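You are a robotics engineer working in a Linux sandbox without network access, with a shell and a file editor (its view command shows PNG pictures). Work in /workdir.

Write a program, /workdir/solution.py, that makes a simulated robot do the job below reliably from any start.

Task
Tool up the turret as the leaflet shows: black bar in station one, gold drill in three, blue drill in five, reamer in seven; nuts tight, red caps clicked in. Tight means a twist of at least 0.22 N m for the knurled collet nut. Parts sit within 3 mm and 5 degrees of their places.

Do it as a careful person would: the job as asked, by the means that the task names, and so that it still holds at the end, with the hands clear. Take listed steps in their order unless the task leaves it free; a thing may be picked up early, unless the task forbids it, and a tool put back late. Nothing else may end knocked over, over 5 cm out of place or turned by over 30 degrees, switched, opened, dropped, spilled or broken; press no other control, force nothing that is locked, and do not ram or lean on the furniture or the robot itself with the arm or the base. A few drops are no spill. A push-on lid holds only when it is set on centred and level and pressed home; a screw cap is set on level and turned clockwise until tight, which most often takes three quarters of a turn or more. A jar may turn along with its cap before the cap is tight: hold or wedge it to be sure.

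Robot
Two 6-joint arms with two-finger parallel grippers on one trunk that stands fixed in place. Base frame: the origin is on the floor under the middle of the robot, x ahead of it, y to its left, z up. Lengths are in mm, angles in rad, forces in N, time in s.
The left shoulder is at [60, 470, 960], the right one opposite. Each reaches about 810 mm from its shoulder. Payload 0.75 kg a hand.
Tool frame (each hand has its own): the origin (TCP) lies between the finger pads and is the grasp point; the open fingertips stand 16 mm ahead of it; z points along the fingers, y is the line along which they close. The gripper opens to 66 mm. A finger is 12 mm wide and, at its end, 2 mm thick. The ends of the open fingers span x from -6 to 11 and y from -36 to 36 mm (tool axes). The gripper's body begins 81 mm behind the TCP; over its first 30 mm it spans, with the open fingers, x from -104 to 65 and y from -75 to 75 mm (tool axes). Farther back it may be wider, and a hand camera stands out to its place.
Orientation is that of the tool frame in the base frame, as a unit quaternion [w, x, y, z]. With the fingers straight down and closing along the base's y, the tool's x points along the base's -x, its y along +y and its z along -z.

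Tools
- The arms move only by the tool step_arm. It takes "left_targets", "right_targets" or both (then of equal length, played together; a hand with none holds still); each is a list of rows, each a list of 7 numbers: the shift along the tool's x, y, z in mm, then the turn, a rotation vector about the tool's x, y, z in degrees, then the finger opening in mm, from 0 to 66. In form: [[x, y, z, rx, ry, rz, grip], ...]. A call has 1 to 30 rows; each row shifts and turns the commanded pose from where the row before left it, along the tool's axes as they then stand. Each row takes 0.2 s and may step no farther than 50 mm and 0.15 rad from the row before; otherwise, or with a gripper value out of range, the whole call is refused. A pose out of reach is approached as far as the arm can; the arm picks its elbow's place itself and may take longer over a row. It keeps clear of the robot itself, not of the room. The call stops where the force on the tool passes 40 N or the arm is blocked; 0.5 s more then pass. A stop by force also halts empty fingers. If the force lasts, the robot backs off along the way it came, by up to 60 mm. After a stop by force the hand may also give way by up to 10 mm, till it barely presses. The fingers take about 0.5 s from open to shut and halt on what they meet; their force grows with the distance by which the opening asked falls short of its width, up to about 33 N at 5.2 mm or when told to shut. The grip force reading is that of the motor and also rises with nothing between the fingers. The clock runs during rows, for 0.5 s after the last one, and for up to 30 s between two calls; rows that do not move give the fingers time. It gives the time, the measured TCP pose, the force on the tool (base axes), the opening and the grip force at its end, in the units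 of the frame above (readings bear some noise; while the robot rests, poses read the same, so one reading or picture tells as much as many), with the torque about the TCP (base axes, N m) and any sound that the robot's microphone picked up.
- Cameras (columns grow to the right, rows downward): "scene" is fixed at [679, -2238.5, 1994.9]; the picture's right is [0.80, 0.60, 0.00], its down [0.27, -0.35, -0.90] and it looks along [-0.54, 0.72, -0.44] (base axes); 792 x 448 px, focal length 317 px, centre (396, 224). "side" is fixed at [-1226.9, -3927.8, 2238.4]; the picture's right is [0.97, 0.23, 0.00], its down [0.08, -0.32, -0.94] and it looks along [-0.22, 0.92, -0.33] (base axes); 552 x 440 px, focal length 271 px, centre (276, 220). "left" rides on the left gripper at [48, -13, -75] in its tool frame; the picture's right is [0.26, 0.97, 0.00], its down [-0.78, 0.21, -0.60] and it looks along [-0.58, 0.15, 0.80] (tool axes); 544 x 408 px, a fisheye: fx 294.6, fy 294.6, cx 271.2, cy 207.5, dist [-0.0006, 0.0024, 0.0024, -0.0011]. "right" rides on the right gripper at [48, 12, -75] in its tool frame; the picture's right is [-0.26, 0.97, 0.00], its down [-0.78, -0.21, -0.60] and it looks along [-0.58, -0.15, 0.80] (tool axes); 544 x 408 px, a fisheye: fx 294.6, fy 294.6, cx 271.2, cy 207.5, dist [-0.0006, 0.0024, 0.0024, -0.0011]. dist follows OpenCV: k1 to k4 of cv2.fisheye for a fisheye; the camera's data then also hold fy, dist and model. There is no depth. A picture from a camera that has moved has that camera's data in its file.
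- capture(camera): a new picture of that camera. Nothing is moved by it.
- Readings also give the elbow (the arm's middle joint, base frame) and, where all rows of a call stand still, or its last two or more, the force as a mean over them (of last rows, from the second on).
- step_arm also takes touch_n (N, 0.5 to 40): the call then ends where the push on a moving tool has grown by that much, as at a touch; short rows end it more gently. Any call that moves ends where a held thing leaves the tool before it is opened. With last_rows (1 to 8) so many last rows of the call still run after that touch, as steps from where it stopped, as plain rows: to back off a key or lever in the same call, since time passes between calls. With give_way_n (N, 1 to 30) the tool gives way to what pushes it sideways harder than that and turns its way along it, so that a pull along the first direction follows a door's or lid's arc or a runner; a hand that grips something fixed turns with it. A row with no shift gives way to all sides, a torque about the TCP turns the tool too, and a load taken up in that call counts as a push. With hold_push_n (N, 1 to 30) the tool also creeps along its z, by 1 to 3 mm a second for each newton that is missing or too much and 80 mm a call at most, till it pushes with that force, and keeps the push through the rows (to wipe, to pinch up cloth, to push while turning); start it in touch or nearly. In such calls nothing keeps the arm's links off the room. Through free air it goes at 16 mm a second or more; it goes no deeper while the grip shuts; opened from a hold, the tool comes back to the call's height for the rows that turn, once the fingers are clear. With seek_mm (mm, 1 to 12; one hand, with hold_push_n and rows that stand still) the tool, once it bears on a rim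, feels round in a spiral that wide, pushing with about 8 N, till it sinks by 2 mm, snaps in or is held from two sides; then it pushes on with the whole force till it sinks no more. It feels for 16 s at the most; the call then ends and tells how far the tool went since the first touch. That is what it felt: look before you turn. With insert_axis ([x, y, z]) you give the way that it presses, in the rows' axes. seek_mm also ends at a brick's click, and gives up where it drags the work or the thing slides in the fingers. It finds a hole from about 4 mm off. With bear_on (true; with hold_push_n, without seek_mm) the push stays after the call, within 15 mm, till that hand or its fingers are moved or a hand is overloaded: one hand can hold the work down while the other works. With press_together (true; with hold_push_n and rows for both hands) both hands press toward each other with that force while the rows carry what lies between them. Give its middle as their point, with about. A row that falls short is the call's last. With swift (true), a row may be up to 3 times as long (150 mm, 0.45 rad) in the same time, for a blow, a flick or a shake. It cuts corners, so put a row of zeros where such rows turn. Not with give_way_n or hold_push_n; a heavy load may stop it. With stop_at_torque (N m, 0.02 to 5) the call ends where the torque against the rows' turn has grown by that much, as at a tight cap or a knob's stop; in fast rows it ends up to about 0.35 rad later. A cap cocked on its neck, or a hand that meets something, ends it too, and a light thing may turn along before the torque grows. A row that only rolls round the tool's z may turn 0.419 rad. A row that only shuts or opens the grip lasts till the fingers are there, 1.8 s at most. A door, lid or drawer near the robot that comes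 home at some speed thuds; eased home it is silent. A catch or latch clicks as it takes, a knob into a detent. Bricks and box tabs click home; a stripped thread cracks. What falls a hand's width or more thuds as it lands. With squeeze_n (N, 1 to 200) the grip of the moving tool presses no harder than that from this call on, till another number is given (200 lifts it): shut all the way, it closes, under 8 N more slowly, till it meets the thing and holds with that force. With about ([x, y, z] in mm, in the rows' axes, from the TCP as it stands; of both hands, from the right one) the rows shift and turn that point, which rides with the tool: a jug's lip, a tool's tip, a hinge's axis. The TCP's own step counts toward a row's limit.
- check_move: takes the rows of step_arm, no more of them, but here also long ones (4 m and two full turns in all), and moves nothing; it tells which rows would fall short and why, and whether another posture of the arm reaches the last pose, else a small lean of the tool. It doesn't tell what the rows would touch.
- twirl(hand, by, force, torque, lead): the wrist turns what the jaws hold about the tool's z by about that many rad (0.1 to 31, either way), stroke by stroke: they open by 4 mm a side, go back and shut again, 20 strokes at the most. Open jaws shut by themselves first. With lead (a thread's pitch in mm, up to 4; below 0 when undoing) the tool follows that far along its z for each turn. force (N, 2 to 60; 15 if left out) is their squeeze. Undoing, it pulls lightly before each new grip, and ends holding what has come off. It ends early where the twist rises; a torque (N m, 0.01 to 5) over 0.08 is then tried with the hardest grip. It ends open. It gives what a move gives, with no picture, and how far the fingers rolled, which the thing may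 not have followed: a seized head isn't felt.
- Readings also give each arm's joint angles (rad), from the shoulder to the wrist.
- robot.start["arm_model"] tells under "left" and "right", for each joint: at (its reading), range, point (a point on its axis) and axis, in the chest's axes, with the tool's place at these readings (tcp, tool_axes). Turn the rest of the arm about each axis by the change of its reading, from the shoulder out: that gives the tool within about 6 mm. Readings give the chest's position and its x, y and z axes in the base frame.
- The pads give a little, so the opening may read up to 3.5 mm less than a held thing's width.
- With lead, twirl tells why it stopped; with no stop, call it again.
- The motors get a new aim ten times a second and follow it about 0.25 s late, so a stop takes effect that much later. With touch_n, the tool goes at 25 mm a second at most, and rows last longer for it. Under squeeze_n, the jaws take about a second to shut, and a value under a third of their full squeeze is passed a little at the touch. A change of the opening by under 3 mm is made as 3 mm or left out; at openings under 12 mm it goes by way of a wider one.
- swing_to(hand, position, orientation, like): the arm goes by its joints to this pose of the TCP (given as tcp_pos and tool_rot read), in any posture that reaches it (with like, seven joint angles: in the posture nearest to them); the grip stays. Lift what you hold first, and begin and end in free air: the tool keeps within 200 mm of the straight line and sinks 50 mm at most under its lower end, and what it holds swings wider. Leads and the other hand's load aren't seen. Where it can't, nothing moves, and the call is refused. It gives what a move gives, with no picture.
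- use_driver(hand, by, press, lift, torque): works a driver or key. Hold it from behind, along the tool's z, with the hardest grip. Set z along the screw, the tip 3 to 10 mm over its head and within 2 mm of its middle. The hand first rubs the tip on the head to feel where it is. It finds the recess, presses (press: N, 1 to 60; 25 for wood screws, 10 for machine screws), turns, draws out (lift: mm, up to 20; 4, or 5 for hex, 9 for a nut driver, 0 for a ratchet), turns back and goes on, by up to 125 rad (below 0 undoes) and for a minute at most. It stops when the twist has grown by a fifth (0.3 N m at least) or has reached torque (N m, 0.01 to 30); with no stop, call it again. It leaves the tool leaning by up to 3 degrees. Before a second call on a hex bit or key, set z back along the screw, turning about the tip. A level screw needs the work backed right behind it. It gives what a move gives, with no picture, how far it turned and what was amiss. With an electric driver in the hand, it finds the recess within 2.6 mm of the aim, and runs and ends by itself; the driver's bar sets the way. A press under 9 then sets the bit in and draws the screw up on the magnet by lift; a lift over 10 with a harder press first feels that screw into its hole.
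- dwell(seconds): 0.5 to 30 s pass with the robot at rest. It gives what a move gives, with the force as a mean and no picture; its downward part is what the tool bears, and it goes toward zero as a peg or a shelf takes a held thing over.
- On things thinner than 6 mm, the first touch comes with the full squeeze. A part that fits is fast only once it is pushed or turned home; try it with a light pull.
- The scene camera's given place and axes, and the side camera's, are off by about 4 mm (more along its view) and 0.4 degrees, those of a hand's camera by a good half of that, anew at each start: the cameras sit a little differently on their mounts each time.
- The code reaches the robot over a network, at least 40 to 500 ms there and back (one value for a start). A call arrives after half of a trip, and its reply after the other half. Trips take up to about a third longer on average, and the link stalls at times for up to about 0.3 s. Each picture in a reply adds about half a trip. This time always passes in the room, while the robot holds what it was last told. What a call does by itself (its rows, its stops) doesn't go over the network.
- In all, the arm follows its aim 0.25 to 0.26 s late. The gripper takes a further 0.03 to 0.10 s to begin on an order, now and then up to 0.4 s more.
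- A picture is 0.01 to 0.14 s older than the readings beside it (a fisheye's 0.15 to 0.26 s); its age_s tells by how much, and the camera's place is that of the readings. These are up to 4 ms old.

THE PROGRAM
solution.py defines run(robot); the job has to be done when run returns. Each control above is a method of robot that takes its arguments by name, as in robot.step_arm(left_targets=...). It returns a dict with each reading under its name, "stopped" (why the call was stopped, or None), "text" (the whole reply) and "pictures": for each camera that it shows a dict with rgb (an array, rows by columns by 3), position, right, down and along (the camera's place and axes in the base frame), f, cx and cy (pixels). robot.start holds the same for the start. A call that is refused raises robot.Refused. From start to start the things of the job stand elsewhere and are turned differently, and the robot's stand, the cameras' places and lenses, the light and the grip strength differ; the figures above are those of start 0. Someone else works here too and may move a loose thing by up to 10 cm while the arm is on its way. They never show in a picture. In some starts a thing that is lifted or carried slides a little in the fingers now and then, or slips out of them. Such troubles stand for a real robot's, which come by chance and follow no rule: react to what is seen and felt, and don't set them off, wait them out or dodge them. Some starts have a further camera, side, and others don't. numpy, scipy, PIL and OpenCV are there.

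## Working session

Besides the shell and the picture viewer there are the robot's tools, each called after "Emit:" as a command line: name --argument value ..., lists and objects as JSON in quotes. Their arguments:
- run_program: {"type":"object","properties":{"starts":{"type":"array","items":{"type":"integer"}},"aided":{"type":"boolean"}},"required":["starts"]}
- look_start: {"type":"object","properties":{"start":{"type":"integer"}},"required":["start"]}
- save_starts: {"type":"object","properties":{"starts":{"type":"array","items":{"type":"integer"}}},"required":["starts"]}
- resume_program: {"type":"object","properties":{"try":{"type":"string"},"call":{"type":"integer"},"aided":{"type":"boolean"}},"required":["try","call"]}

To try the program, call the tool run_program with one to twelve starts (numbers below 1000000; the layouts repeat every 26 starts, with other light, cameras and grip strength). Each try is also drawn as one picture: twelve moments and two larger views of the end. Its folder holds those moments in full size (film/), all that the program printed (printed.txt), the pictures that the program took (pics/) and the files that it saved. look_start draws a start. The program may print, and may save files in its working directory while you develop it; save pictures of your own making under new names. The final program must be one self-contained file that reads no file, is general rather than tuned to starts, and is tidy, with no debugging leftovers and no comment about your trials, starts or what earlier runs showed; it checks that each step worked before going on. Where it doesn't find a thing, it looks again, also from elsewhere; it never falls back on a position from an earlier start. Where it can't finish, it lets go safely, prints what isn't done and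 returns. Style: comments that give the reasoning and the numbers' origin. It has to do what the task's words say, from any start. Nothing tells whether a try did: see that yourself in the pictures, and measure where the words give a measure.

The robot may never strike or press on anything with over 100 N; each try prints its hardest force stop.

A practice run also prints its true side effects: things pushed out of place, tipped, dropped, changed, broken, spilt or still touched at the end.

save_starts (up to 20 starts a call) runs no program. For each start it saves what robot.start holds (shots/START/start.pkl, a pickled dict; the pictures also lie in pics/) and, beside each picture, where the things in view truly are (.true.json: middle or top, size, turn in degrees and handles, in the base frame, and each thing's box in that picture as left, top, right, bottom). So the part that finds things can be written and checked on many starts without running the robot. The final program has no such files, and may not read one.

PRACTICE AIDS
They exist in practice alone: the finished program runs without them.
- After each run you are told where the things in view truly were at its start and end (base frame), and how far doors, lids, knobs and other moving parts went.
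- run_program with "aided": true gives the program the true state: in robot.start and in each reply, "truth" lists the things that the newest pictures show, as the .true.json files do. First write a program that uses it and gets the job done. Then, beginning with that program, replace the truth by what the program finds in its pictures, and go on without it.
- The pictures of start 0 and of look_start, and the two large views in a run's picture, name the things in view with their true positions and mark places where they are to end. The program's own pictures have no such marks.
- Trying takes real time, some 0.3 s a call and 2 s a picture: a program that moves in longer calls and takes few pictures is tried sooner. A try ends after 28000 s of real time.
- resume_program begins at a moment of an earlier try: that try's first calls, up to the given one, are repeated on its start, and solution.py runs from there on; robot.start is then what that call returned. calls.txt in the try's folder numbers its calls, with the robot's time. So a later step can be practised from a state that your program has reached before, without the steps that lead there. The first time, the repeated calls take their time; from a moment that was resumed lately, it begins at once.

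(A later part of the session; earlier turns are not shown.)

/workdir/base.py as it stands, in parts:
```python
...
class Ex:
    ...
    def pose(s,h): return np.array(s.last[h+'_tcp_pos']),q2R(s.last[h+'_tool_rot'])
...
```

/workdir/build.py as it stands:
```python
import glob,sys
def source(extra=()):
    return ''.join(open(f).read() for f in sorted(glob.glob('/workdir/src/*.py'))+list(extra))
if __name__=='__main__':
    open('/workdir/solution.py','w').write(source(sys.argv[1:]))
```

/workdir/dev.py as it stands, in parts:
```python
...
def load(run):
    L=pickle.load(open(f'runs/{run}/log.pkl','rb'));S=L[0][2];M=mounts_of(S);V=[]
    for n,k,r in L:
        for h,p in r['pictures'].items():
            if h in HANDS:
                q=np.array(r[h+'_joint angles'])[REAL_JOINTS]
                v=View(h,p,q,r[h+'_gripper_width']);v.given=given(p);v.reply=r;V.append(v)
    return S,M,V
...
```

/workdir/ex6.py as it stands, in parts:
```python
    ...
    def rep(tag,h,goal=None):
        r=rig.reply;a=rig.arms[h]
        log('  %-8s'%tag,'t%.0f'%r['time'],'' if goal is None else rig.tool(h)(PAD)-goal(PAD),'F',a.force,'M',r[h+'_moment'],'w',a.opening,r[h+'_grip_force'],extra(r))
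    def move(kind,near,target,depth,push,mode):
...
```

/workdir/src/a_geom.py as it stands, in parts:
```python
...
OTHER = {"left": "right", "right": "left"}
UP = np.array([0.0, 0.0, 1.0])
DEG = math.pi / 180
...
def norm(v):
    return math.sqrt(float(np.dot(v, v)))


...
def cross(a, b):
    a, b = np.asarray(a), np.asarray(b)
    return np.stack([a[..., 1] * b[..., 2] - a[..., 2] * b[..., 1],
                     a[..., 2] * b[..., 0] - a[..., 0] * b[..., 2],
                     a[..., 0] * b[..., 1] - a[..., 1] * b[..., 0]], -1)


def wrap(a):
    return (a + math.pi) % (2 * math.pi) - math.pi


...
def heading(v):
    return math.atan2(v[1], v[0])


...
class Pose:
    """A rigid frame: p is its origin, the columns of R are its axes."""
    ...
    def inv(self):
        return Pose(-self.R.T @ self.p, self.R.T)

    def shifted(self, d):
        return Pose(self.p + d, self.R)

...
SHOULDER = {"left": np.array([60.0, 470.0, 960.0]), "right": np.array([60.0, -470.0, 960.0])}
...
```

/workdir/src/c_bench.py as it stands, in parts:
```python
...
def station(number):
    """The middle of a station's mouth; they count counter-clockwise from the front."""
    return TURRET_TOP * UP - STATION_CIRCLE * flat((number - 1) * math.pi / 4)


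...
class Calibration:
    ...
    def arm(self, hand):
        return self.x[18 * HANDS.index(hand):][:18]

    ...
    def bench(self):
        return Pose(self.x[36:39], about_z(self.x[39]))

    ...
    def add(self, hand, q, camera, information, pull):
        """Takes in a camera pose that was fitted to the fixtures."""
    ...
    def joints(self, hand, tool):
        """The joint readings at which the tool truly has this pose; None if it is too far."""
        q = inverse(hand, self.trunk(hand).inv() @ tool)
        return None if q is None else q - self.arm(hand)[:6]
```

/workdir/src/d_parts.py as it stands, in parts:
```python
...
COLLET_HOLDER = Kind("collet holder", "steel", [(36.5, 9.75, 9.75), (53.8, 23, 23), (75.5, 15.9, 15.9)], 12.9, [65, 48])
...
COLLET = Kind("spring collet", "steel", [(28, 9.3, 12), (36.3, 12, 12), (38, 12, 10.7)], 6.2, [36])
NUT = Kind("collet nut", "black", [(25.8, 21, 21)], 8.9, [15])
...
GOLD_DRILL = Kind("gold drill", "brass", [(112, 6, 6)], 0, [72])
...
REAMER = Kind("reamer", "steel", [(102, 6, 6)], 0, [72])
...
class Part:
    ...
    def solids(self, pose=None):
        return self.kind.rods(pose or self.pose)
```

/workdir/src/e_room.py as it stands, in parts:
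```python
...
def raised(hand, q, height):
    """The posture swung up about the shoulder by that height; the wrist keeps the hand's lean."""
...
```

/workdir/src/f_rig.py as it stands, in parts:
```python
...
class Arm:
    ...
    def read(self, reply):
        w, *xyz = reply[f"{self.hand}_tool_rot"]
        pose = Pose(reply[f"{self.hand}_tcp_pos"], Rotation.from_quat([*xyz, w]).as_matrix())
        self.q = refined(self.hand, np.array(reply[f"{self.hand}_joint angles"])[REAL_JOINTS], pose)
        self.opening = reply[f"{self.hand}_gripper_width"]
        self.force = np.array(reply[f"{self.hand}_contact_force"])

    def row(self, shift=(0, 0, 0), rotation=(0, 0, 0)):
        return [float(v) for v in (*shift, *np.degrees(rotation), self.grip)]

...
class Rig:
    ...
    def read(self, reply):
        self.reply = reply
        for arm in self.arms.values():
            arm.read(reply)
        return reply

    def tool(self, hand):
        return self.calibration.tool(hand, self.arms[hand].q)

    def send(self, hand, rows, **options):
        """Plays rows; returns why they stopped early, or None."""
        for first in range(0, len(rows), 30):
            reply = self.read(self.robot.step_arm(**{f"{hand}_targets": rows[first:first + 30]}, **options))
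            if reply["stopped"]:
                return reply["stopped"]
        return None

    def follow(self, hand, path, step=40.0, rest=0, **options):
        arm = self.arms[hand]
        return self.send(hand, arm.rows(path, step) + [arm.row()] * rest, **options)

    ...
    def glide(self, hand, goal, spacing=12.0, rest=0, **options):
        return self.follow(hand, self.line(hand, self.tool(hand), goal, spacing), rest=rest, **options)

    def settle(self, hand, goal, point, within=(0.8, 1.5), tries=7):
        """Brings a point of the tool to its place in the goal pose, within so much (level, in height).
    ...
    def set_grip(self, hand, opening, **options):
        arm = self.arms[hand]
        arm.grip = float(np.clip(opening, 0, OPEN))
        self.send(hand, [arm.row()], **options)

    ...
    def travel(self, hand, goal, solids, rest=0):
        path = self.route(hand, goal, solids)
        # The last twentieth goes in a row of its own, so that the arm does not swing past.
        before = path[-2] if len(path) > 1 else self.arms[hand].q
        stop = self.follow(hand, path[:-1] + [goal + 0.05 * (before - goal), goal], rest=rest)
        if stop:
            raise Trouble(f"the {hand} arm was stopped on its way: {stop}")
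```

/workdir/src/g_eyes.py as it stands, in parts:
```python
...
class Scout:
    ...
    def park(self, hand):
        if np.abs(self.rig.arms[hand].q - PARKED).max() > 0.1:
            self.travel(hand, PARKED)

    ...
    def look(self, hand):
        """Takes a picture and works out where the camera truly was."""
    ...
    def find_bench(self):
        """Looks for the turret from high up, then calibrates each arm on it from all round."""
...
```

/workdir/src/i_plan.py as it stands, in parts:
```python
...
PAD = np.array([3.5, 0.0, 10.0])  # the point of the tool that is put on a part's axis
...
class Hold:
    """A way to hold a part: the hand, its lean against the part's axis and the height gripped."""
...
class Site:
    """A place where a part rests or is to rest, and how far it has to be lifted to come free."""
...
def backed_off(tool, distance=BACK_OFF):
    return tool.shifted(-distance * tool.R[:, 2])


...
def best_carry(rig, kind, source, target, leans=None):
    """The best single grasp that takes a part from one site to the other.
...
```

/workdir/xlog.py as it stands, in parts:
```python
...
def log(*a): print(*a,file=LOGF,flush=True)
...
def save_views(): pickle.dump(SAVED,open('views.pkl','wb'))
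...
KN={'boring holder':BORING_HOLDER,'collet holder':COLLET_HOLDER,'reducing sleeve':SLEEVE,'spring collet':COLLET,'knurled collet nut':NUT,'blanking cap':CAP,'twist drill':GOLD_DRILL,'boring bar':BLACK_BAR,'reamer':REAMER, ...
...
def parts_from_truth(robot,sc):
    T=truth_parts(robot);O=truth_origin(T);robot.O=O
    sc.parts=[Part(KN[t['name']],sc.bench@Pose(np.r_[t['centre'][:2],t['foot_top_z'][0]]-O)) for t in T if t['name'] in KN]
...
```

View /workdir/v/a.png

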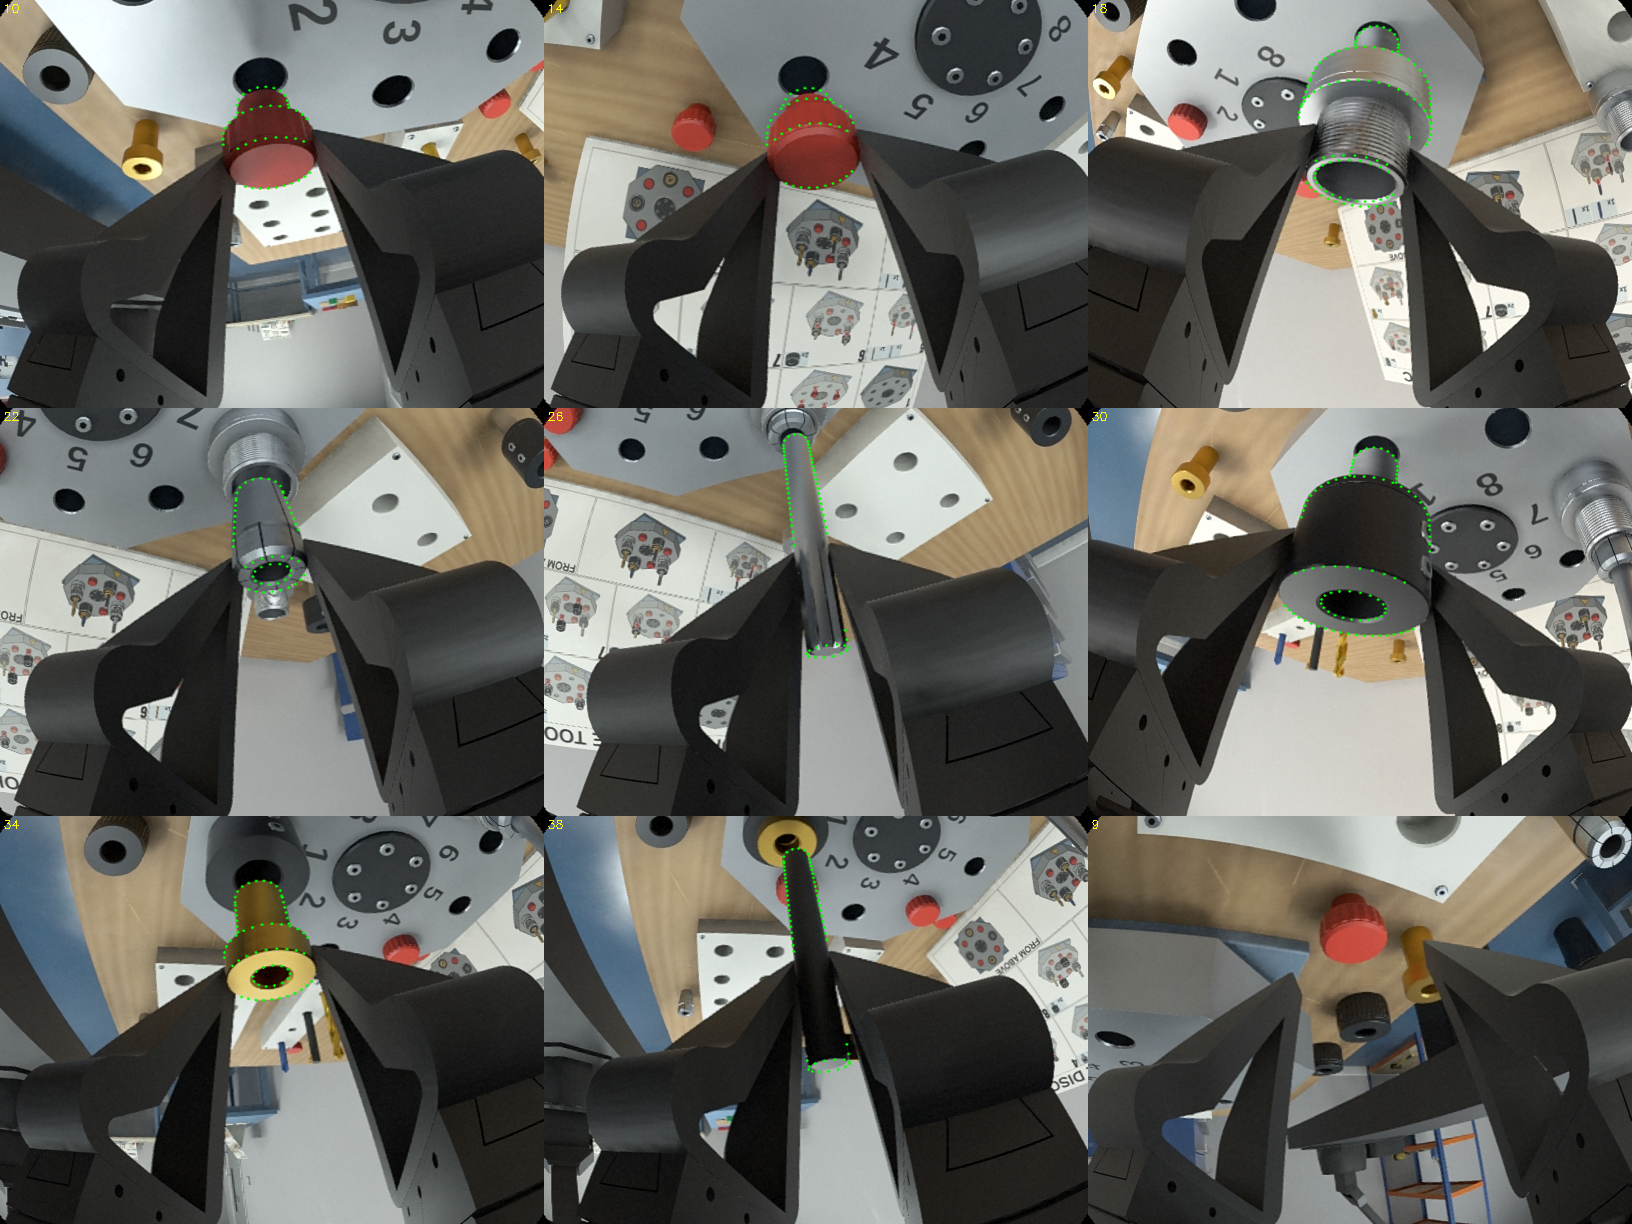

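```bash
cd /workdir && python3 - <<'E'
s=open('ex6.py').read()
head=s[:s.index("    try:\n")]
tail='''    def tr(tag,p):
        T=robot.calls[-1][2].get('truth') or [];p=sc.bench.inv()(p)+robot.O
        log('   ',tag,[(t['name'][-8:],np.array(t['centre'])-p,t['yaw'],t['tilt'],{a:b for a,b in t.items() if a not in('name','centre','yaw','tilt','foot_top_z','size','box')}) for t in T if norm((t['centre']-p)[:2])<15])
    try:
        sc.find_bench();parts_from_truth(robot,sc)
        def st(n,z): return sc.bench@Pose(station(n)+UP*z)
        move(COLLET_HOLDER,(322,278),st(7,-36),36.5,10,'seek');sc.filled.add(7)
        move(COLLET,(279,-319),st(7,14),29,8,'seek')
        move(REAMER,(505,-382),st(7,14),38,8,'seek')
        kind=NUT;part=min((p for p in sc.parts if p.kind is kind),key=lambda p:norm(p.pose.p[:2]-(276,-12)))
        target=st(7,30);sol=sc.solids([part])
        c,hold,s0,s1=best_carry(rig,kind,Site(part.pose,25,sol),Site(target,100,sol),[30*DEG]);h=hold.hand;arm=rig.arms[h]
        log(h,s0/DEG,s1/DEG)
        sc.park(OTHER[h]);G=hold.tool(part.pose,s0);arm.grip=58
        sc.travel(h,cal.joints(h,backed_off(G)),rest=2);sc.look(h)
        rig.glide(h,backed_off(G,8),rest=1);rig.settle(h,G,PAD);rig.set_grip(h,0);rep('shut',h,G)
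        T=rig.tool(h);part.grasp=T.inv()@part.pose;part.grasp.p[1]-=part.grasp(UP*hold.height)[1];part.pose=None;arm.load=part
        rig.glide(h,T.shifted(UP*30),rest=2)
        P=hold.tool(target,s1);P=P.shifted(target.p-(P@part.grasp).p)
        sc.travel(h,cal.joints(h,P.shifted(UP*100)),rest=2);v=sc.look(h);log('view',v.index);tr('over',target.p)
        for z in (90,70,45,25,14):
            rig.settle(h,P.shifted(UP*z),part.grasp.p);rep('z%d'%z,h,P)
        v=sc.look(h);log('view',v.index);tr('low',target.p)
        for z in (10,7,4,1,-2):
            rig.glide(h,P.shifted(UP*z),rest=1);rep('z%d'%z,h,P);v=sc.look(h);tr(v.index,target.p)
        rig.set_grip(h,54);arm.load=None;v=sc.look(h);tr(v.index,target.p)
        mid=heading(target.p-SHOULDER[h])
        for k in range(12):
            A=hold.tool(target,mid+40*DEG)
            def arc(a,b,dz=0):
                n=math.ceil(abs(a-b)/(5*DEG));return [cal.joints(h,hold.tool(target,a+(b-a)*i/n).shifted(UP*dz*i/n)) for i in range(1,n+1)]
            now=heading(rig.tool(h).R[:,2])
            rig.follow(h,arc(now,mid+40*DEG),rest=1);rig.settle(h,A,PAD)
            rig.set_grip(h,0,squeeze_n=15);rep('shut',h,A)
            B=hold.tool(target,mid-40*DEG)
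            rig.follow(h,arc(mid+40*DEG,mid-40*DEG,-1),rest=1);rep('turned',h,B);log('   spin left',wrap(heading(rig.tool(h).R[:,2])-mid+40*DEG)/DEG)
            rig.set_grip(h,54);v=sc.look(h);tr(v.index,target.p)
    finally:
        save_views()
'''
open('ex7.py','w').write(head+tail)
E
python3 build.py xlog.py ex7.py
```

```text
(no output)
```

Emit:
run_program --starts '[0]' --aided true

```text
start 0: the program ran to its end; ended at 466 s after 205 calls; force stops 0; side effects: none; picture: runs/015_start0/film.png
truly, at the start (base frame, mm): boring holder middle [600.0, 212.0, 775.0], turned -49.0 degrees; reducing sleeve middle [688.0, -347.0, 759.0], turned 176.0 degrees; boring holder middle [310.0, 165.0, 775.0], turned 46.0 degrees; reducing sleeve middle [286.0, -203.0, 759.0], turned -85.0 degrees; collet holder middle [322.0, 278.0, 778.0], turned 54.0 degrees; spring collet middle [284.0, -406.0, 759.0], turned -131.0 degrees; collet holder middle [572.0, 109.0, 785.0], turned 149.0 degrees; spring collet middle [279.0, -319.0, 759.0], turned -157.0 degrees; twist drill middle [505.0, -272.0, 801.0], turned -90.0 degrees; boring bar middle [505.0, -327.0, 794.0], turned -90.0 degrees; reamer middle [505.0, -382.0, 796.0], turned -90.0 degrees; short spot drill middle [505.0, -437.0, 785.0], turned -90.0 degrees; knurled collet nut middle [279.0, -115.0, 753.0], turned 59.0 degrees; knurled collet nut middle [276.0, -12.0, 753.0], turned 45.0 degrees; blanking cap middle [590.0, -180.0, 754.0], turned -126.0 degrees; blanking cap middle [572.0, -239.0, 754.0], turned 8.0 degrees
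truly, at the end (base frame, mm): boring holder middle [600.0, 212.0, 775.0], turned -49.0 degrees; reducing sleeve middle [688.0, -347.0, 759.0], turned 176.0 degrees; boring holder middle [310.0, 165.0, 775.0], turned 46.0 degrees; reducing sleeve middle [286.0, -203.0, 759.0], turned -85.0 degrees; collet holder middle [445.0, 3.0, 804.0], turned 50.0 degrees; collet holder middle [572.0, 109.0, 785.0], turned 149.0 degrees; spring collet middle [444.0, 3.0, 835.0], turned -9.0 degrees; twist drill middle [505.0, -272.0, 801.0], turned -90.0 degrees; boring bar middle [505.0, -327.0, 794.0], turned -90.0 degrees; reamer middle [444.0, 3.0, 867.0], turned 48.0 degrees; knurled collet nut middle [279.0, -115.0, 753.0], turned 59.0 degrees; knurled collet nut middle [445.0, 3.0, 848.0], turned -85.0 degrees; blanking cap middle [553.0, -493.0, 754.0], turned -125.0 degrees; blanking cap middle [572.0, -239.0, 754.0], turned 8.0 degrees; blanking cap middle [336.0, -212.0, 754.0], turned -11.0 degrees; leaflet middle [736.0, -67.0, 873.0], turned -91.0 degrees
```

```bash
cd /workdir && tail -n +34 runs/015_start0/log.txt | sed 's/array//g' | cut -c1-360; cat runs/015_start0/printed.txt | head -20
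```

```text
  view 19 True (([-1.29, -0.17,  0.02]), 0, 156.0, ([ 76., 178.]))
  open     t198 [ 2.11  2.32 -3.72] F [4.2 7.1 1.5] M [-0.16, 0.06, 0.02] w 27.8 0.0 {'right hand out of reach, approached as far as the arm can': "row 1 (row 1: the arm can't take that pose from this posture; short by 0.0 mm and 0.052 rad)"}
  view 20 True (([-1.3 , -0.17, -0.  ]), 0, 156.0, ([ 76., 178.]))
right 330.0 50.0
  shut     t215 [ 0.32 -0.07 -0.22] F [ 1.5  6.5 -0.8] M [-0.15, 0.07, -0.16] w 40.3 32.8 {}
view 22
    over [('t holder', ([ -0.03,   0.04, -28.06]), 158.0, 0, {}), ('g collet', ([-1.03,  0.04,  2.94]), 98.0, 0, {}), ('reamer', ([-1.03,  0.04, 34.94]), 156.0, 0, {}), ('llet nut', ([  0.97,  -0.96, 112.94]), 125.0, 1, {})]
  z90      t226 [ 0.71  0.54 91.2 ] F [ 1.2 -0.5  2.2] M [0.02, -0.01, 0.07] w 40.3 32.8 {}
  z70      t228 [-0.83  0.09 70.47] F [2.1 1.3 3.2] M [-0.23, 0.01, 0.16] w 40.3 32.4 {}
  z45      t231 [-0.68 -0.01 43.52] F [ 0.7  1.1 -1.7] M [0.11, -0.09, 0.06] w 40.3 32.9 {}
  z25      t235 [-0.22 -0.93 23.75] F [ -8.7 -10.3  -0.6] M [0.11, -0.09, 0.1] w 40.3 33.2 {}
  z14      t239 [-0.51  0.15 12.94] F [-1.9 -2.1 -2.8] M [-0.05, 0.1, -0.13] w 40.3 32.6 {}
view 23
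    low [('t holder', ([ -0.03,   0.05, -28.08]), 158.0, 0, {}), ('g collet', ([-1.03,  0.05,  2.92]), 98.0, 0, {}), ('reamer', ([-1.03,  0.05, 34.92]), 156.0, 0, {}), ('llet nut', ([-1.03,  1.05, 25.92]), 126.0, 1, {})]
  z10      t241 [ 1.82  1.87 14.02] F [-1.1 -0.9  3.1] M [-0.14, 0.09, 0.08] w 40.3 33.1 {}
    24 [('t holder', ([ -0.04,   0.05, -28.09]), 158.0, 0, {}), ('g collet', ([-1.04,  0.05,  2.91]), 98.0, 0, {}), ('reamer', ([-1.04,  0.05, 34.91]), 156.0, 0, {}), ('llet nut', ([ 0.96,  2.05, 26.91]), 126.0, 1, {})]
  z7       t244 [ 0.91 -0.77  6.  ] F [-0.3  0.5  3.4] M [-0.07, -0.07, 0.01] w 40.3 33.2 {}
    25 [('t holder', ([ -0.03,   0.06, -28.09]), 159.0, 0, {}), ('g collet', ([-0.03, -0.94,  2.91]), 99.0, 0, {}), ('reamer', ([-1.03, -0.94, 34.91]), 156.0, 0, {}), ('llet nut', ([-0.03,  0.06, 18.91]), 125.0, 0, {})]
  z4       t246 [ 0.89 -0.76  5.99] F [-3.  -3.   6.3] M [-0.3, 0.04, -0.04] w 40.3 33.3 {}
    26 [('t holder', ([ -0.03,   0.07, -28.11]), 159.0, 0, {}), ('g collet', ([-0.03, -0.93,  2.89]), 99.0, 0, {}), ('reamer', ([-1.03, -0.93, 34.89]), 156.0, 0, {}), ('llet nut', ([-0.03,  0.07, 18.89]), 125.0, 0, {})]
  z1       t248 [1.75 0.65 5.97] F [-2.7 -3.1 11.9] M [-0.44, 0.27, 0.07] w 40.3 32.6 {}
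    27 [('t holder', ([ -0.03,   0.08, -28.14]), 158.0, 1, {}), ('g collet', ([-0.03,  0.08,  2.86]), 98.0, 1, {}), ('reamer', ([ 0.97,  1.08, 34.86]), 156.0, 1, {}), ('llet nut', ([ 0.97,  1.08, 18.86]), 125.0, 1, {})]
  z-2      t250 [1.92 0.97 5.84] F [-5.9 -4.6 18.3] M [-0.38, 0.32, -0.05] w 40.3 32.2 {}
    28 [('t holder', ([ -0.03,   0.09, -28.17]), 158.0, 1, {}), ('g collet', ([-0.03,  1.09,  2.83]), 98.0, 1, {}), ('reamer', ([ 0.97,  1.09, 34.83]), 156.0, 1, {}), ('llet nut', ([ 0.97,  1.09, 18.83]), 125.0, 1, {})]
    29 [('t holder', ([ -0.02,   0.09, -28.17]), 158.0, 0, {}), ('g collet', ([-0.02,  0.09,  2.83]), 98.0, 0, {}), ('reamer', ([-1.02,  0.09, 34.83]), 155.0, 0, {}), ('llet nut', ([-0.02,  0.09, 18.83]), 125.0, 0, {})]
  shut     t264 [ 0.88 -1.7  -2.08] F [0.2 0.8 0.8] M [0.09, -0.16, 0.0] w 41.5 13.1 {}
  turned   t268 [-3.15 -0.49 -1.22] F [ -8.3 -14.8  -1.4] M [0.09, 0.07, 0.15] w 40.3 12.9 {}
   spin left -0.8781475133720817
    30 [('t holder', ([ -0.02,   0.13, -28.08]), 130.0, 0, {}), ('g collet', ([-0.02,  0.13,  2.92]), 71.0, 0, {}), ('reamer', ([-1.02,  0.13, 34.92]), 128.0, 0, {}), ('llet nut', ([-0.02,  0.13, 18.92]), 54.0, 0, {})]
  shut     t281 [ 1.23 -1.19  1.29] F [-3.2 -4.1  2.6] M [-0.17, 0.05, -0.1] w 41.3 13.3 {}
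  turned   t286 [0.45 0.41 0.77] F [ -5.8 -12.5   2.3] M [-0.02, 0.02, 0.17] w 41.3 12.9 {}
   spin left 0.38918728263662566
    31 [('t holder', ([ -0.01,   0.16, -28.01]), 129.0, 0, {}), ('g collet', ([-1.01,  0.16,  2.99]), 69.0, 0, {}), ('reamer', ([-1.01,  0.16, 34.99]), 127.0, 0, {}), ('llet nut', ([-0.01,  0.16, 17.99]), -28.0, 0, {})]
  shut     t300 [ 1.03 -1.3  -1.34] F [ 0.4  1.5 -0.2] M [0.15, -0.11, -0.14] w 41.8 12.4 {}
  turned   t305 [-0.64 -0.6  -1.38] F [ -6.8 -13.3  -0.6] M [0.11, 0.06, 0.16] w 41.8 12.4 {}
   spin left 0.4073588580070011
    32 [('t holder', ([  0.  ,   0.19, -27.96]), 123.0, 0, {}), ('g collet', ([-1.  ,  0.19,  3.04]), 64.0, 0, {}), ('reamer', ([-1.  ,  0.19, 35.04]), 121.0, 0, {}), ('llet nut', ([ 0.  ,  0.19, 18.04]), -107.0, 0, {})]
  shut     t317 [ 0.89 -1.68 -1.77] F [5.9 6.3 0.3] M [-0.13, 0.08, -0.05] w 40.6 12.9 {}
  turned   t321 [-0.84 -0.3  -1.96] F [-5.2 -9.6 -1. ] M [0.22, 0.11, 0.21] w 40.3 16.2 {}
   spin left -0.1775000225605157
    33 [('t holder', ([  0.01,   0.22, -27.93]), 119.0, 0, {}), ('g collet', ([-0.99,  0.22,  3.07]), 59.0, 0, {}), ('reamer', ([-0.99,  0.22, 35.07]), 116.0, 0, {}), ('llet nut', ([ 0.01,  0.22, 18.07]), 176.0, 0, {})]
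  shut     t331 [ 1.15 -0.39 -0.58] F [-3.7 -3.4  3. ] M [0.04, 0.01, 0.21] w 41.5 13.3 {}
  turned   t336 [ 0.68  0.03 -1.  ] F [ -5.7 -12.    0.6] M [0.15, 0.09, 0.18] w 41.5 12.9 {}
   spin left 0.05103420969805548
    34 [('t holder', ([  0.03,   0.25, -27.91]), 116.0, 0, {}), ('g collet', ([-0.97,  0.25,  3.09]), 57.0, 0, {}), ('reamer', ([-0.97,  0.25, 35.09]), 113.0, 0, {}), ('llet nut', ([ 0.03,  0.25, 18.09]), 95.0, 0, {})]
  shut     t350 [ 0.95 -0.88 -1.65] F [13.4 13.8 -0.2] M [-0.17, 0.14, 0.0] w 41.5 12.7 {}
  turned   t354 [-3.05 -0.94 -0.73] F [ -6.5 -12.2   0.3] M [0.18, 0.13, 0.2] w 40.3 13.8 {}
   spin left -0.7237066451122659
    35 [('t holder', ([  0.04,   0.27, -27.88]), 96.0, 0, {}), ('g collet', ([-0.96,  0.27,  3.12]), 37.0, 0, {}), ('reamer', ([-0.96,  0.27, 35.12]), 93.0, 0, {}), ('llet nut', ([ 0.04,  0.27, 17.12]), 24.0, 0, {})]
  shut     t371 [ 1.15 -2.43 -0.84] F [10.   8.8 -1. ] M [-0.15, 0.08, 0.25] w 41.3 12.7 {}
  turned   t376 [-0.86 -0.42 -1.04] F [ -6.2 -12.5   0.4] M [0.13, 0.04, 0.17] w 41.3 12.8 {}
   spin left 0.25756350931864963
    36 [('t holder', ([  0.05,   0.29, -27.86]), 90.0, 0, {}), ('g collet', ([0.05, 0.29, 3.14]), 31.0, 0, {}), ('reamer', ([ 0.05,  0.29, 35.14]), 87.0, 0, {}), ('llet nut', ([ 0.05,  0.29, 17.14]), -57.0, 0, {})]
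  shut     t388 [ 1.22 -2.52 -1.83] F [4.5 3.3 0.6] M [-0.18, 0.09, 0.18] w 41.8 13.2 {}
  turned   t392 [-0.12 -0.09 -2.02] F [ -6.2 -13.5   0.4] M [0.17, 0.12, 0.11] w 41.3 15.9 {}
   spin left -0.24506196405596722
    37 [('t holder', ([  0.05,   0.3 , -27.84]), 84.0, 0, {}), ('g collet', ([-0.95,  0.3 ,  3.16]), 25.0, 0, {}), ('reamer', ([-0.95,  0.3 , 35.16]), 81.0, 0, {}), ('llet nut', ([ 0.05,  0.3 , 17.16]), -133.0, 0, {})]
  shut     t403 [ 1.31 -1.96 -1.84] F [1.7 1.  3.6] M [-0.24, 0.09, 0.07] w 40.3 12.9 {}
  turned   t407 [-0.83  0.07 -2.08] F [ -7.7 -14.2  -0.3] M [0.14, -0.01, 0.19] w 40.3 13.3 {}
   spin left -0.2724489458772874
    38 [('t holder', ([  0.05,   0.3 , -27.83]), 75.0, 0, {}), ('g collet', ([-0.95,  0.3 ,  3.17]), 15.0, 0, {}), ('reamer', ([-0.95,  1.3 , 35.17]), 72.0, 0, {}), ('llet nut', ([ 0.05,  0.3 , 16.17]), 146.0, 0, {})]
  shut     t421 [ 0.91 -0.27 -0.38] F [-1.5 -1.3  0.8] M [0.24, -0.24, -0.16] w 41.5 12.7 {}
  turned   t426 [-0.19 -0.31 -0.2 ] F [ -5.  -11.9  -0.4] M [0.24, 0.02, 0.21] w 41.5 12.5 {}
   spin left 0.1703357649635431
    39 [('t holder', ([  0.06,   0.32, -27.83]), 73.0, 0, {}), ('g collet', ([-0.94,  0.32,  3.17]), 13.0, 0, {}), ('reamer', ([-0.94,  0.32, 35.17]), 70.0, 0, {}), ('llet nut', ([ 0.06,  0.32, 16.17]), 66.0, 0, {})]
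  shut     t440 [ 0.86 -0.99 -2.12] F [8.5 7.8 0. ] M [0.16, -0.09, -0.11] w 41.5 13.2 {}
  turned   t445 [-3.35 -1.02 -1.21] F [ -6.5 -12.6   0.5] M [0.22, 0.04, 0.18] w 40.3 14.4 {}
   spin left -0.0359577833256992
    40 [('t holder', ([  0.07,   0.32, -27.82]), 52.0, 0, {}), ('g collet', ([-0.93,  0.32,  3.18]), -7.0, 0, {}), ('reamer', ([ 0.07,  0.32, 35.18]), 50.0, 0, {}), ('llet nut', ([ 0.07,  0.32, 16.18]), -5.0, 0, {})]
  shut     t459 [ 1.04 -0.22 -1.12] F [7.7 8.1 0.2] M [-0.2, 0.09, -0.04] w 41.5 13.3 {}
  turned   t463 [ 0.28 -0.03 -1.49] F [ -5.2 -12.    0.9] M [0.24, -0.07, 0.26] w 41.5 13.2 {}
   spin left -0.4299664539665406
    41 [('t holder', ([  0.07,   0.33, -27.79]), 50.0, 0, {}), ('g collet', ([-0.93,  0.33,  3.21]), -9.0, 0, {}), ('reamer', ([-0.93,  0.33, 35.21]), 48.0, 0, {}), ('llet nut', ([ 0.07,  0.33, 16.21]), -85.0, 0, {})]
```

```bash
cd /workdir && cat >> xlog.py <<'E'
import copy
KINDS={k.name:k for k in KN.values()}
def P2(p): return None if p is None else (p.p,p.R)
def P1(p): return None if p is None else Pose(*p)
def dump_state(robot,sc,tag):
    c=sc.calibration
    st=dict(x=c.x,guess=c.guess,doubt=c.doubt,sight=[(h,q,P2(s),i) for h,q,s,i in c.sightings],ms=[(h,P2(m),i) for h,m,i in c.mount_sightings],
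      parts=[(p.kind.name,P2(p.pose),P2(p.grasp)) for p in sc.parts],filled=sc.filled,O=getattr(robot,'O',None),
      arms={h:(a.way,a.grip,sc.parts.index(a.load) if a.load else None) for h,a in sc.rig.arms.items()})
    pickle.dump(st,open(f'state_{tag}.pkl','wb'));log('STATE',tag,'call',len(robot.calls)-1,'t',sc.rig.reply['time'])
def load_state(robot,sc,path):
    st=pickle.load(open(path,'rb'));c=sc.calibration
    c.x,c.guess,c.doubt=st['x'],st['guess'],st['doubt'];c.sightings=[(h,q,P1(s),i) for h,q,s,i in st['sight']];c.mount_sightings=[(h,P1(m),i) for h,m,i in st['ms']]
    sc.parts=[]
    for n,p,g in st['parts']:
        sc.parts.append(Part(KINDS[n],P1(p)));sc.parts[-1].grasp=P1(g)
    sc.filled=st['filled'];robot.O=st['O']
    for h,(w,g,l) in st['arms'].items():
        a=sc.rig.arms[h];a.way,a.grip,a.load=w,g,None if l is None else sc.parts[l]
E
python3 - <<'E'
s=open('ex7.py').read()
head=s[:s.index("    try:\n")]
open('exhead.py','w').write(head)
tail='''    try:
        sc.find_bench();parts_from_truth(robot,sc)
        def st(n,z): return sc.bench@Pose(station(n)+UP*z)
        move(COLLET_HOLDER,(322,278),st(3,-36),36.5,10,'seek');sc.filled.add(3)
        move(COLLET,(279,-319),st(3,14),29,8,'seek')
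        move(GOLD_DRILL,(505,-272),st(3,14),38,8,'seek')
        kind=NUT;part=min((p for p in sc.parts if p.kind is kind),key=lambda p:norm(p.pose.p[:2]-(276,-12)))
        target=st(3,35.5);sol=sc.solids([part])
        c,hold,s0,s1=best_carry(rig,kind,Site(part.pose,25,sol),Site(target,100,sol),[30*DEG]);h=hold.hand;arm=rig.arms[h]
        log(h,s0/DEG,s1/DEG)
        sc.park(OTHER[h]);G=hold.tool(part.pose,s0);arm.grip=58
        sc.travel(h,cal.joints(h,backed_off(G)),rest=2);sc.look(h)
        rig.glide(h,backed_off(G,8),rest=1);rig.settle(h,G,PAD);rig.set_grip(h,0);rep('shut',h,G)
        T=rig.tool(h);part.grasp=T.inv()@part.pose;part.grasp.p[1]-=part.grasp(UP*hold.height)[1];part.pose=None;arm.load=part
        rig.glide(h,T.shifted(UP*30),rest=2)
        P=hold.tool(target,s1);P=P.shifted(target.p-(P@part.grasp).p)
        sc.travel(h,cal.joints(h,P.shifted(UP*105)),rest=2);v=sc.look(h);log('view',v.index);tr('over',target.p)
        for z in (95,75,45,20,7):
            rig.settle(h,P.shifted(UP*z),part.grasp.p);rep('z%d'%z,h,P)
        rig.glide(h,P.shifted(-UP*2),rest=1);rep('down',h,P)
        rig.set_grip(h,58);arm.load=None;part.pose=target;v=sc.look(h);tr(v.index,target.p)
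        rig.glide(h,backed_off(rig.tool(h),70),rest=2)
        dump_state(robot,sc,'nut')
    finally:
        save_views()
'''
open('ex8.py','w').write(tail)
E
python3 build.py xlog.py exhead.py ex8.py
```

```text
(no output)
```

Emit:
run_program --starts '[0]' --aided true

```text
start 0: the program ran to its end; ended at 272 s after 103 calls; force stops 0; side effects: none; picture: runs/016_start0/film.png
truly, at the start (base frame, mm): boring holder middle [600.0, 212.0, 775.0], turned -49.0 degrees; reducing sleeve middle [688.0, -347.0, 759.0], turned 176.0 degrees; boring holder middle [310.0, 165.0, 775.0], turned 46.0 degrees; reducing sleeve middle [286.0, -203.0, 759.0], turned -85.0 degrees; collet holder middle [322.0, 278.0, 778.0], turned 54.0 degrees; spring collet middle [284.0, -406.0, 759.0], turned -131.0 degrees; collet holder middle [572.0, 109.0, 785.0], turned 149.0 degrees; spring collet middle [279.0, -319.0, 759.0], turned -157.0 degrees; twist drill middle [505.0, -272.0, 801.0], turned -90.0 degrees; boring bar middle [505.0, -327.0, 794.0], turned -90.0 degrees; reamer middle [505.0, -382.0, 796.0], turned -90.0 degrees; short spot drill middle [505.0, -437.0, 785.0], turned -90.0 degrees; knurled collet nut middle [279.0, -115.0, 753.0], turned 59.0 degrees; knurled collet nut middle [276.0, -12.0, 753.0], turned 45.0 degrees; blanking cap middle [590.0, -180.0, 754.0], turned -126.0 degrees; blanking cap middle [572.0, -239.0, 754.0], turned 8.0 degrees
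truly, at the end (base frame, mm): boring holder middle [600.0, 212.0, 775.0], turned -49.0 degrees; reducing sleeve middle [688.0, -347.0, 759.0], turned 176.0 degrees; boring holder middle [310.0, 165.0, 775.0], turned 46.0 degrees; reducing sleeve middle [286.0, -203.0, 759.0], turned -85.0 degrees; collet holder middle [400.0, -135.0, 825.0], turned -171.0 degrees; spring collet middle [284.0, -406.0, 759.0], turned -131.0 degrees; collet holder middle [572.0, 109.0, 785.0], turned 149.0 degrees; spring collet middle [445.0, -163.0, 809.0], turned -165.0 degrees; twist drill middle [445.0, -163.0, 806.0], turned 160.0 degrees; boring bar middle [505.0, -327.0, 794.0], turned -90.0 degrees; reamer middle [505.0, -382.0, 796.0], turned -90.0 degrees; knurled collet nut middle [279.0, -115.0, 753.0], turned 59.0 degrees; knurled collet nut middle [443.0, -164.0, 819.0], turned -134.0 degrees; blanking cap middle [590.0, -180.0, 754.0], turned -126.0 degrees; blanking cap middle [553.0, -493.0, 754.0], turned -125.0 degrees; blanking cap middle [572.0, -239.0, 754.0], turned 8.0 degrees
```

```bash
cd /workdir && sed 's/array//g' runs/016_start0/log.txt | cut -c1-260 | grep -v "near  \|  at  \|lifted"; tail -3 runs/016_start0/calls.txt
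```

```text
collet holder left lean 50 spins 100 300 cost 6.0
  view 9 False
  shut     t66 [ 0.    0.11 -0.25] F [ 3.8 -7.  -0.8] M [0.21, -0.06, 0.12] w 30.2 33.0 {}
  view 10 True (([-0.11,  0.39, -0.39]), 2, -106.0, ([ 67., 145.]))
  over     t85 [ 0.21 -0.37 -1.68] F [ 14.6 -25.7  -8.8] M [0.26, 0.21, 0.06] w 30.2 32.5 {}
  seek     t105 [ 3.28 -5.03 35.37] F [-5.6  9.5  5.7] M [-0.34, -0.25, 0.08] w 30.2 33.1 {'the left tool went since the first touch': [-0.1, 0.7, -1.9]}
  view 11 True (([ 4.  , -6.  , 36.13]), 6, -106.0, ([ 59., 141.]))
  open     t107 [ 3.39 -4.22 32.48] F [-0.7  3.1  6.5] M [-0.04, -0.08, 0.02] w 47.5 0.3 {}
  view 12 True (([-40.93,  28.93,  21.29]), 90, -171.0, ([ 54., 117.]))
spring collet right lean 30 spins 160 150 cost 0.7
  view 13 True
  shut     t128 [-0.53  0.24 -0.28] F [ 0.9 -0.3  2.3] M [0.02, -0.17, -0.08] w 23.0 32.6 {}
  view 14 True (([ 1.19, -0.78, -0.62]), 1, -167.0, ([116., 155.]))
  over     t136 [0.21 0.8  0.71] F [2. 1. 3.] M [-0.21, 0.09, -0.04] w 23.0 32.8 {}
  seek     t157 [  0.76   0.61 -27.2 ] F [-5.1 -3.2 10.5] M [0.02, -0.09, 0.1] w 23.0 32.7 {'the right tool went since the first touch': [0.2, 0.0, -1.9]}
  view 15 True (([  0.15,  -0.22, -25.83]), 1, -166.0, ([50., 88.]))
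  open     t160 [  0.47   0.74 -27.07] F [-2.7 -1.   0.3] M [-0.02, 0.01, -0.01] w 40.1 0.1 {}
  view 16 True (([  0.21,  -0.19, -25.83]), 1, -166.0, ([50., 88.]))
gold drill right lean 30 spins 260 150 cost 0.7
  view 17 True
  shut     t179 [ 0.07 -0.13  0.07] F [11.2  8.3 -0.4] M [-0.08, 0.19, 0.09] w 10.8 32.6 {}
  view 18 True (([ 0.26, -0.32, -0.78]), 0, 160.0, ([131., 244.]))
  over     t197 [ 0.33 -0.29 -1.99] F [ 5.3  1.5 -1.4] M [-0.02, -0.05, 0.13] w 10.8 32.9 {}
  seek     t210 [  1.13   1.63 -30.51] F [-0.2 -0.5  2.7] M [-0.12, 0.17, -0.11] w 10.8 33.1 {}
  view 19 True (([  0.08,   1.03, -30.04]), 0, 159.0, ([ 46., 158.]))
  open     t212 [  2.04   2.11 -32.12] F [5.  2.5 1.9] M [-0.08, 0.14, -0.09] w 27.8 0.1 {}
  view 20 True (([  0.1 ,   0.03, -66.03]), 0, 160.0, ([ 10., 122.]))
right 330.0 150.0
  shut     t233 [0.58 0.3  0.5 ] F [-0.5 -6.8  0.6] M [0.11, -0.08, 0.06] w 40.1 33.3 {}
view 22
    over [('g collet', ([  0.  ,   0.05, -28.54]), -165.0, 0, {}), ('st drill', ([  0.  ,   0.05, -31.54]), 160.0, 0, {}), ('llet nut', ([ -1.  ,  -1.95, 116.46]), -135.0, 1, {})]
  z95      t250 [-0.38  0.61 94.23] F [ 5.   3.7 -3.2] M [0.08, -0.16, 0.05] w 40.1 33.1 {}
  z75      t255 [ 0.3  -0.42 74.04] F [-12.3  -6.9  -2.2] M [0.06, -0.01, -0.07] w 40.1 33.3 {}
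  z45      t261 [-0.74 -0.21 43.15] F [ 8.   5.3 -4.4] M [0.05, -0.04, -0.18] w 40.1 33.2 {}
  z20      t264 [-0.62 -0.22 18.58] F [-2.6 -1.9  1. ] M [0.12, -0.04, 0.1] w 40.1 33.1 {}
  z7       t265 [0.87 0.1  8.32] F [1.6 0.6 2.1] M [0.01, 0.18, -0.13] w 40.1 32.8 {}
  down     t267 [-0.56 -0.93 -2.89] F [1.  0.2 3. ] M [-0.2, 0.08, -0.01] w 40.1 32.9 {}
    23 [('g collet', ([  0.  ,   0.04, -28.54]), -165.0, 0, {}), ('st drill', ([  0.  ,   0.04, -31.54]), 160.0, 0, {}), ('llet nut', ([ -2.  ,  -0.96, -18.54]), -134.0, 0, {})]
STATE nut call 103 t 272.1
101 268.8 s step_arm
102 269.3 s capture
103 272.1 s step_arm
```

```bash
cd /workdir && cat > ex9.py <<'E'
    try:
        h='right';arm=rig.arms[h];arm.grip=54
        rig.glide(h,rig.tool(h).shifted(UP*110),rest=1);arm.grip=66
        rig.follow(h,[raised(h,arm.q,100)])
        sc.filled.add(7)
        sc.find_bench();robot.O=np.array([445,-80,740.])
        def st(n,z): return sc.bench@Pose(station(n)+UP*z)
        sc.parts=[Part(COLLET_HOLDER,st(7,-36)),Part(REAMER,st(7,14)),Part(NUT,st(7,33))]
        target=st(7,33);hold=Hold(h,30*DEG,15);mid=heading(target.p-SHOULDER[h])
        A=hold.tool(target,mid+40*DEG);arm.grip=54
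        sc.travel(h,cal.joints(h,backed_off(A,60)));rig.glide(h,A)
        def arc(a,b,dz=0):
            n=math.ceil(abs(a-b)/(5*DEG)+1e-6);return [cal.joints(h,hold.tool(target,a+(b-a)*i/n).shifted(UP*dz*i/n)) for i in range(1,n+1)]
        def yaws():
            T=robot.calls[-1][2].get('truth') or [];p=sc.bench.inv()(target.p)+robot.O
            d={t['name']:t for t in T if norm((t['centre']-p)[:2])<15}
            try: a,b=d['collet holder'],d['knurled collet nut'];return 'holder %.0f nut %.0f rel %.0f z %.0f'%(a['yaw'],b['yaw'],(a['yaw']-b['yaw'])%360,b['centre'][2])
            except KeyError: return d.keys()
        for k in range(10):
            now=heading(rig.tool(h).R[:,2])
            rig.follow(h,arc(now,mid+40*DEG),rest=1);rig.settle(h,A,PAD,tries=2)
            rig.set_grip(h,0,squeeze_n=15)
            B=hold.tool(target,mid-40*DEG)
            rig.follow(h,arc(mid+40*DEG,mid-40*DEG,-1),rest=1);rep('turned',h,B)
            rig.set_grip(h,54);v=sc.look(h);log(yaws())
        dump_state(robot,sc,'nut')
    finally:
        save_views()
E
python3 build.py xlog.py exhead.py ex9.py
```

```text
(no output)
```

Emit:
resume_program --try "runs/015_start0" --call 205 --aided true

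```text
start 0: the program ran to its end; ended at 693 s after 94 calls; force stops 0; side effects: none; picture: runs/017_start0/film.png
truly, at the start (base frame, mm): boring holder middle [600.0, 212.0, 775.0], turned -49.0 degrees; reducing sleeve middle [688.0, -347.0, 759.0], turned 176.0 degrees; boring holder middle [310.0, 165.0, 775.0], turned 46.0 degrees; reducing sleeve middle [286.0, -203.0, 759.0], turned -85.0 degrees; collet holder middle [322.0, 278.0, 778.0], turned 54.0 degrees; spring collet middle [284.0, -406.0, 759.0], turned -131.0 degrees; collet holder middle [572.0, 109.0, 785.0], turned 149.0 degrees; spring collet middle [279.0, -319.0, 759.0], turned -157.0 degrees; twist drill middle [505.0, -272.0, 801.0], turned -90.0 degrees; boring bar middle [505.0, -327.0, 794.0], turned -90.0 degrees; reamer middle [505.0, -382.0, 796.0], turned -90.0 degrees; short spot drill middle [505.0, -437.0, 785.0], turned -90.0 degrees; knurled collet nut middle [279.0, -115.0, 753.0], turned 59.0 degrees; knurled collet nut middle [276.0, -12.0, 753.0], turned 45.0 degrees; blanking cap middle [590.0, -180.0, 754.0], turned -126.0 degrees; blanking cap middle [572.0, -239.0, 754.0], turned 8.0 degrees
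truly, at the end (base frame, mm): boring holder middle [600.0, 212.0, 775.0], turned -49.0 degrees; reducing sleeve middle [688.0, -347.0, 759.0], turned 176.0 degrees; boring holder middle [310.0, 165.0, 775.0], turned 46.0 degrees; collet holder middle [445.0, 3.0, 804.0], turned -108.0 degrees; collet holder middle [572.0, 109.0, 785.0], turned 149.0 degrees; spring collet middle [445.0, 3.0, 835.0], turned -167.0 degrees; twist drill middle [505.0, -272.0, 801.0], turned -90.0 degrees; boring bar middle [505.0, -327.0, 794.0], turned -90.0 degrees; reamer middle [445.0, 3.0, 867.0], turned -111.0 degrees; short spot drill middle [505.0, -437.0, 785.0], turned -90.0 degrees; knurled collet nut middle [279.0, -115.0, 753.0], turned 59.0 degrees; knurled collet nut middle [445.0, 3.0, 845.0], turned -145.0 degrees; blanking cap middle [590.0, -180.0, 754.0], turned -126.0 degrees; blanking cap middle [553.0, -493.0, 754.0], turned -125.0 degrees; blanking cap middle [572.0, -239.0, 754.0], turned 8.0 degrees; leaflet middle [736.0, -67.0, 873.0], turned -91.0 degrees
```

```bash
cd /workdir && d=$(ls -d runs/* | tail -1); echo $d; sed 's/array//g' $d/log.txt | cut -c1-260; tail -2 $d/calls.txt
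```

```text
runs/017_start0
  turned   t549 [-3.3  -1.05 -2.01] F [ -7.8 -13.8  -3.8] M [0.16, 0.05, 0.15] w 40.3 13.9 {}
holder 23 nut -155 rel 178 z 847
  turned   t566 [-0.41 -0.56 -2.01] F [ -6.9 -11.5   0.4] M [0.25, 0.05, 0.14] w 41.3 13.0 {}
holder 19 nut 124 rel 255 z 847
  turned   t581 [-0.11  0.15 -1.32] F [ -7.7 -15.4   0.3] M [0.22, 0.07, 0.15] w 41.5 12.2 {}
holder 15 nut 45 rel 330 z 847
  turned   t598 [-0.72 -0.45 -0.73] F [-5.  -8.7  0.6] M [-0.03, 0.07, 0.14] w 40.3 12.7 {}
holder 6 nut -34 rel 40 z 846
  turned   t613 [-0.03 -0.46 -1.38] F [ -7.5 -14.4   0.7] M [0.19, 0.03, 0.22] w 41.3 13.0 {}
holder 0 nut -115 rel 115 z 846
  turned   t629 [ 0.6  -0.05 -1.56] F [-2.7 -6.4 -0.1] M [-0.01, 0.09, 0.13] w 41.5 13.3 {}
holder -6 nut 165 rel 189 z 846
  turned   t644 [ 1.24 -0.14 -0.34] F [-3.4 -8.3  1. ] M [0.14, 0.09, 0.18] w 40.3 13.2 {}
holder -9 nut 86 rel 265 z 846
  turned   t657 [ 1.19 -0.23 -0.14] F [ -5.3 -10.3  -0.3] M [0.26, 0.04, 0.15] w 41.5 13.0 {}
holder -10 nut 5 rel 345 z 845
  turned   t674 [ 0.8  -0.22  1.05] F [ -6.4 -11.8   2.4] M [0.25, 0.01, 0.21] w 40.3 13.3 {}
holder -28 nut -64 rel 36 z 845
  turned   t691 [-2.   -0.77 -2.36] F [ -8.9 -14.9  -0.3] M [0.21, 0.07, 0.17] w 41.5 13.1 {}
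holder -108 nut -145 rel 37 z 845
STATE nut call 94 t 692.0
298 692.0 s step_arm
299 692.5 s capture
```

```bash
cd /workdir && cat > exnut.py <<'E'
    load_state(robot,sc,'/workdir/runs/017_start0/state_nut.pkl')
    h='right';arm=rig.arms[h]
    def st(n,z): return sc.bench@Pose(station(n)+UP*z)
    target=st(7,30);hold=Hold(h,30*DEG,15);mid=heading(target.p-SHOULDER[h])
    def arc(a,b,dz=0,z0=0,hold=hold,step=5):
        n=math.ceil(abs(a-b)/(step*DEG)+1e-6);return [cal.joints(hold.hand,hold.tool(target,a+(b-a)*i/n).shifted(UP*(z0+dz*i/n))) for i in range(1,n+1)]
    def yaws():
        T=robot.calls[-1][2].get('truth') or [];p=sc.bench.inv()(target.p)+robot.O
        d={t['name']:t for t in T if norm((t['centre']-p)[:2])<15}
        try: a,b=d['collet holder'],d['knurled collet nut'];return 'holder %.0f nut %.0f rel %.0f z %.0f tilt %d'%(a['yaw'],b['yaw'],(a['yaw']-b['yaw'])%360,b['centre'][2],a['tilt'])
        except KeyError: return d.keys()
    def twist(h):
        r=rig.reply;M=np.array(r[h+'_moment'])+cross((rig.tool(h).p-target.p)/1000,rig.arms[h].force);return M[2]
E
cat > ex10.py <<'E'
    try:
        for dz in (0,-4,-8,-12,-16):
            now=heading(rig.tool(h).R[:,2]);A=hold.tool(target,mid+30*DEG)
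            rig.follow(h,arc(now,mid+30*DEG),rest=1);rig.settle(h,A,PAD,tries=3)
            rig.set_grip(h,0,squeeze_n=200)
            path=arc(mid+30*DEG,mid+20*DEG,dz)+arc(mid+20*DEG,mid-30*DEG,0,dz)
            log('dz',dz)
            # chain rows as one command sequence, read in between
            rows=arm.rows(path);
            for k in range(0,len(rows),4):
                s=rig.send(h,rows[k:k+4]);rep('turn',h,hold.tool(target,heading(rig.tool(h).R[:,2])));log('      twist %.2f'%twist(h))
                if s: break
            v=sc.look(h);log(yaws())
            rig.set_grip(h,54)
            # cancel the press
            rig.send(h,[arm.row(rig.tool(h).R.T@(UP*-dz))]);v=sc.look(h);log(yaws())
    finally:
        save_views()
E
python3 build.py xlog.py exhead.py exnut.py ex10.py
```

```text
(no output)
```

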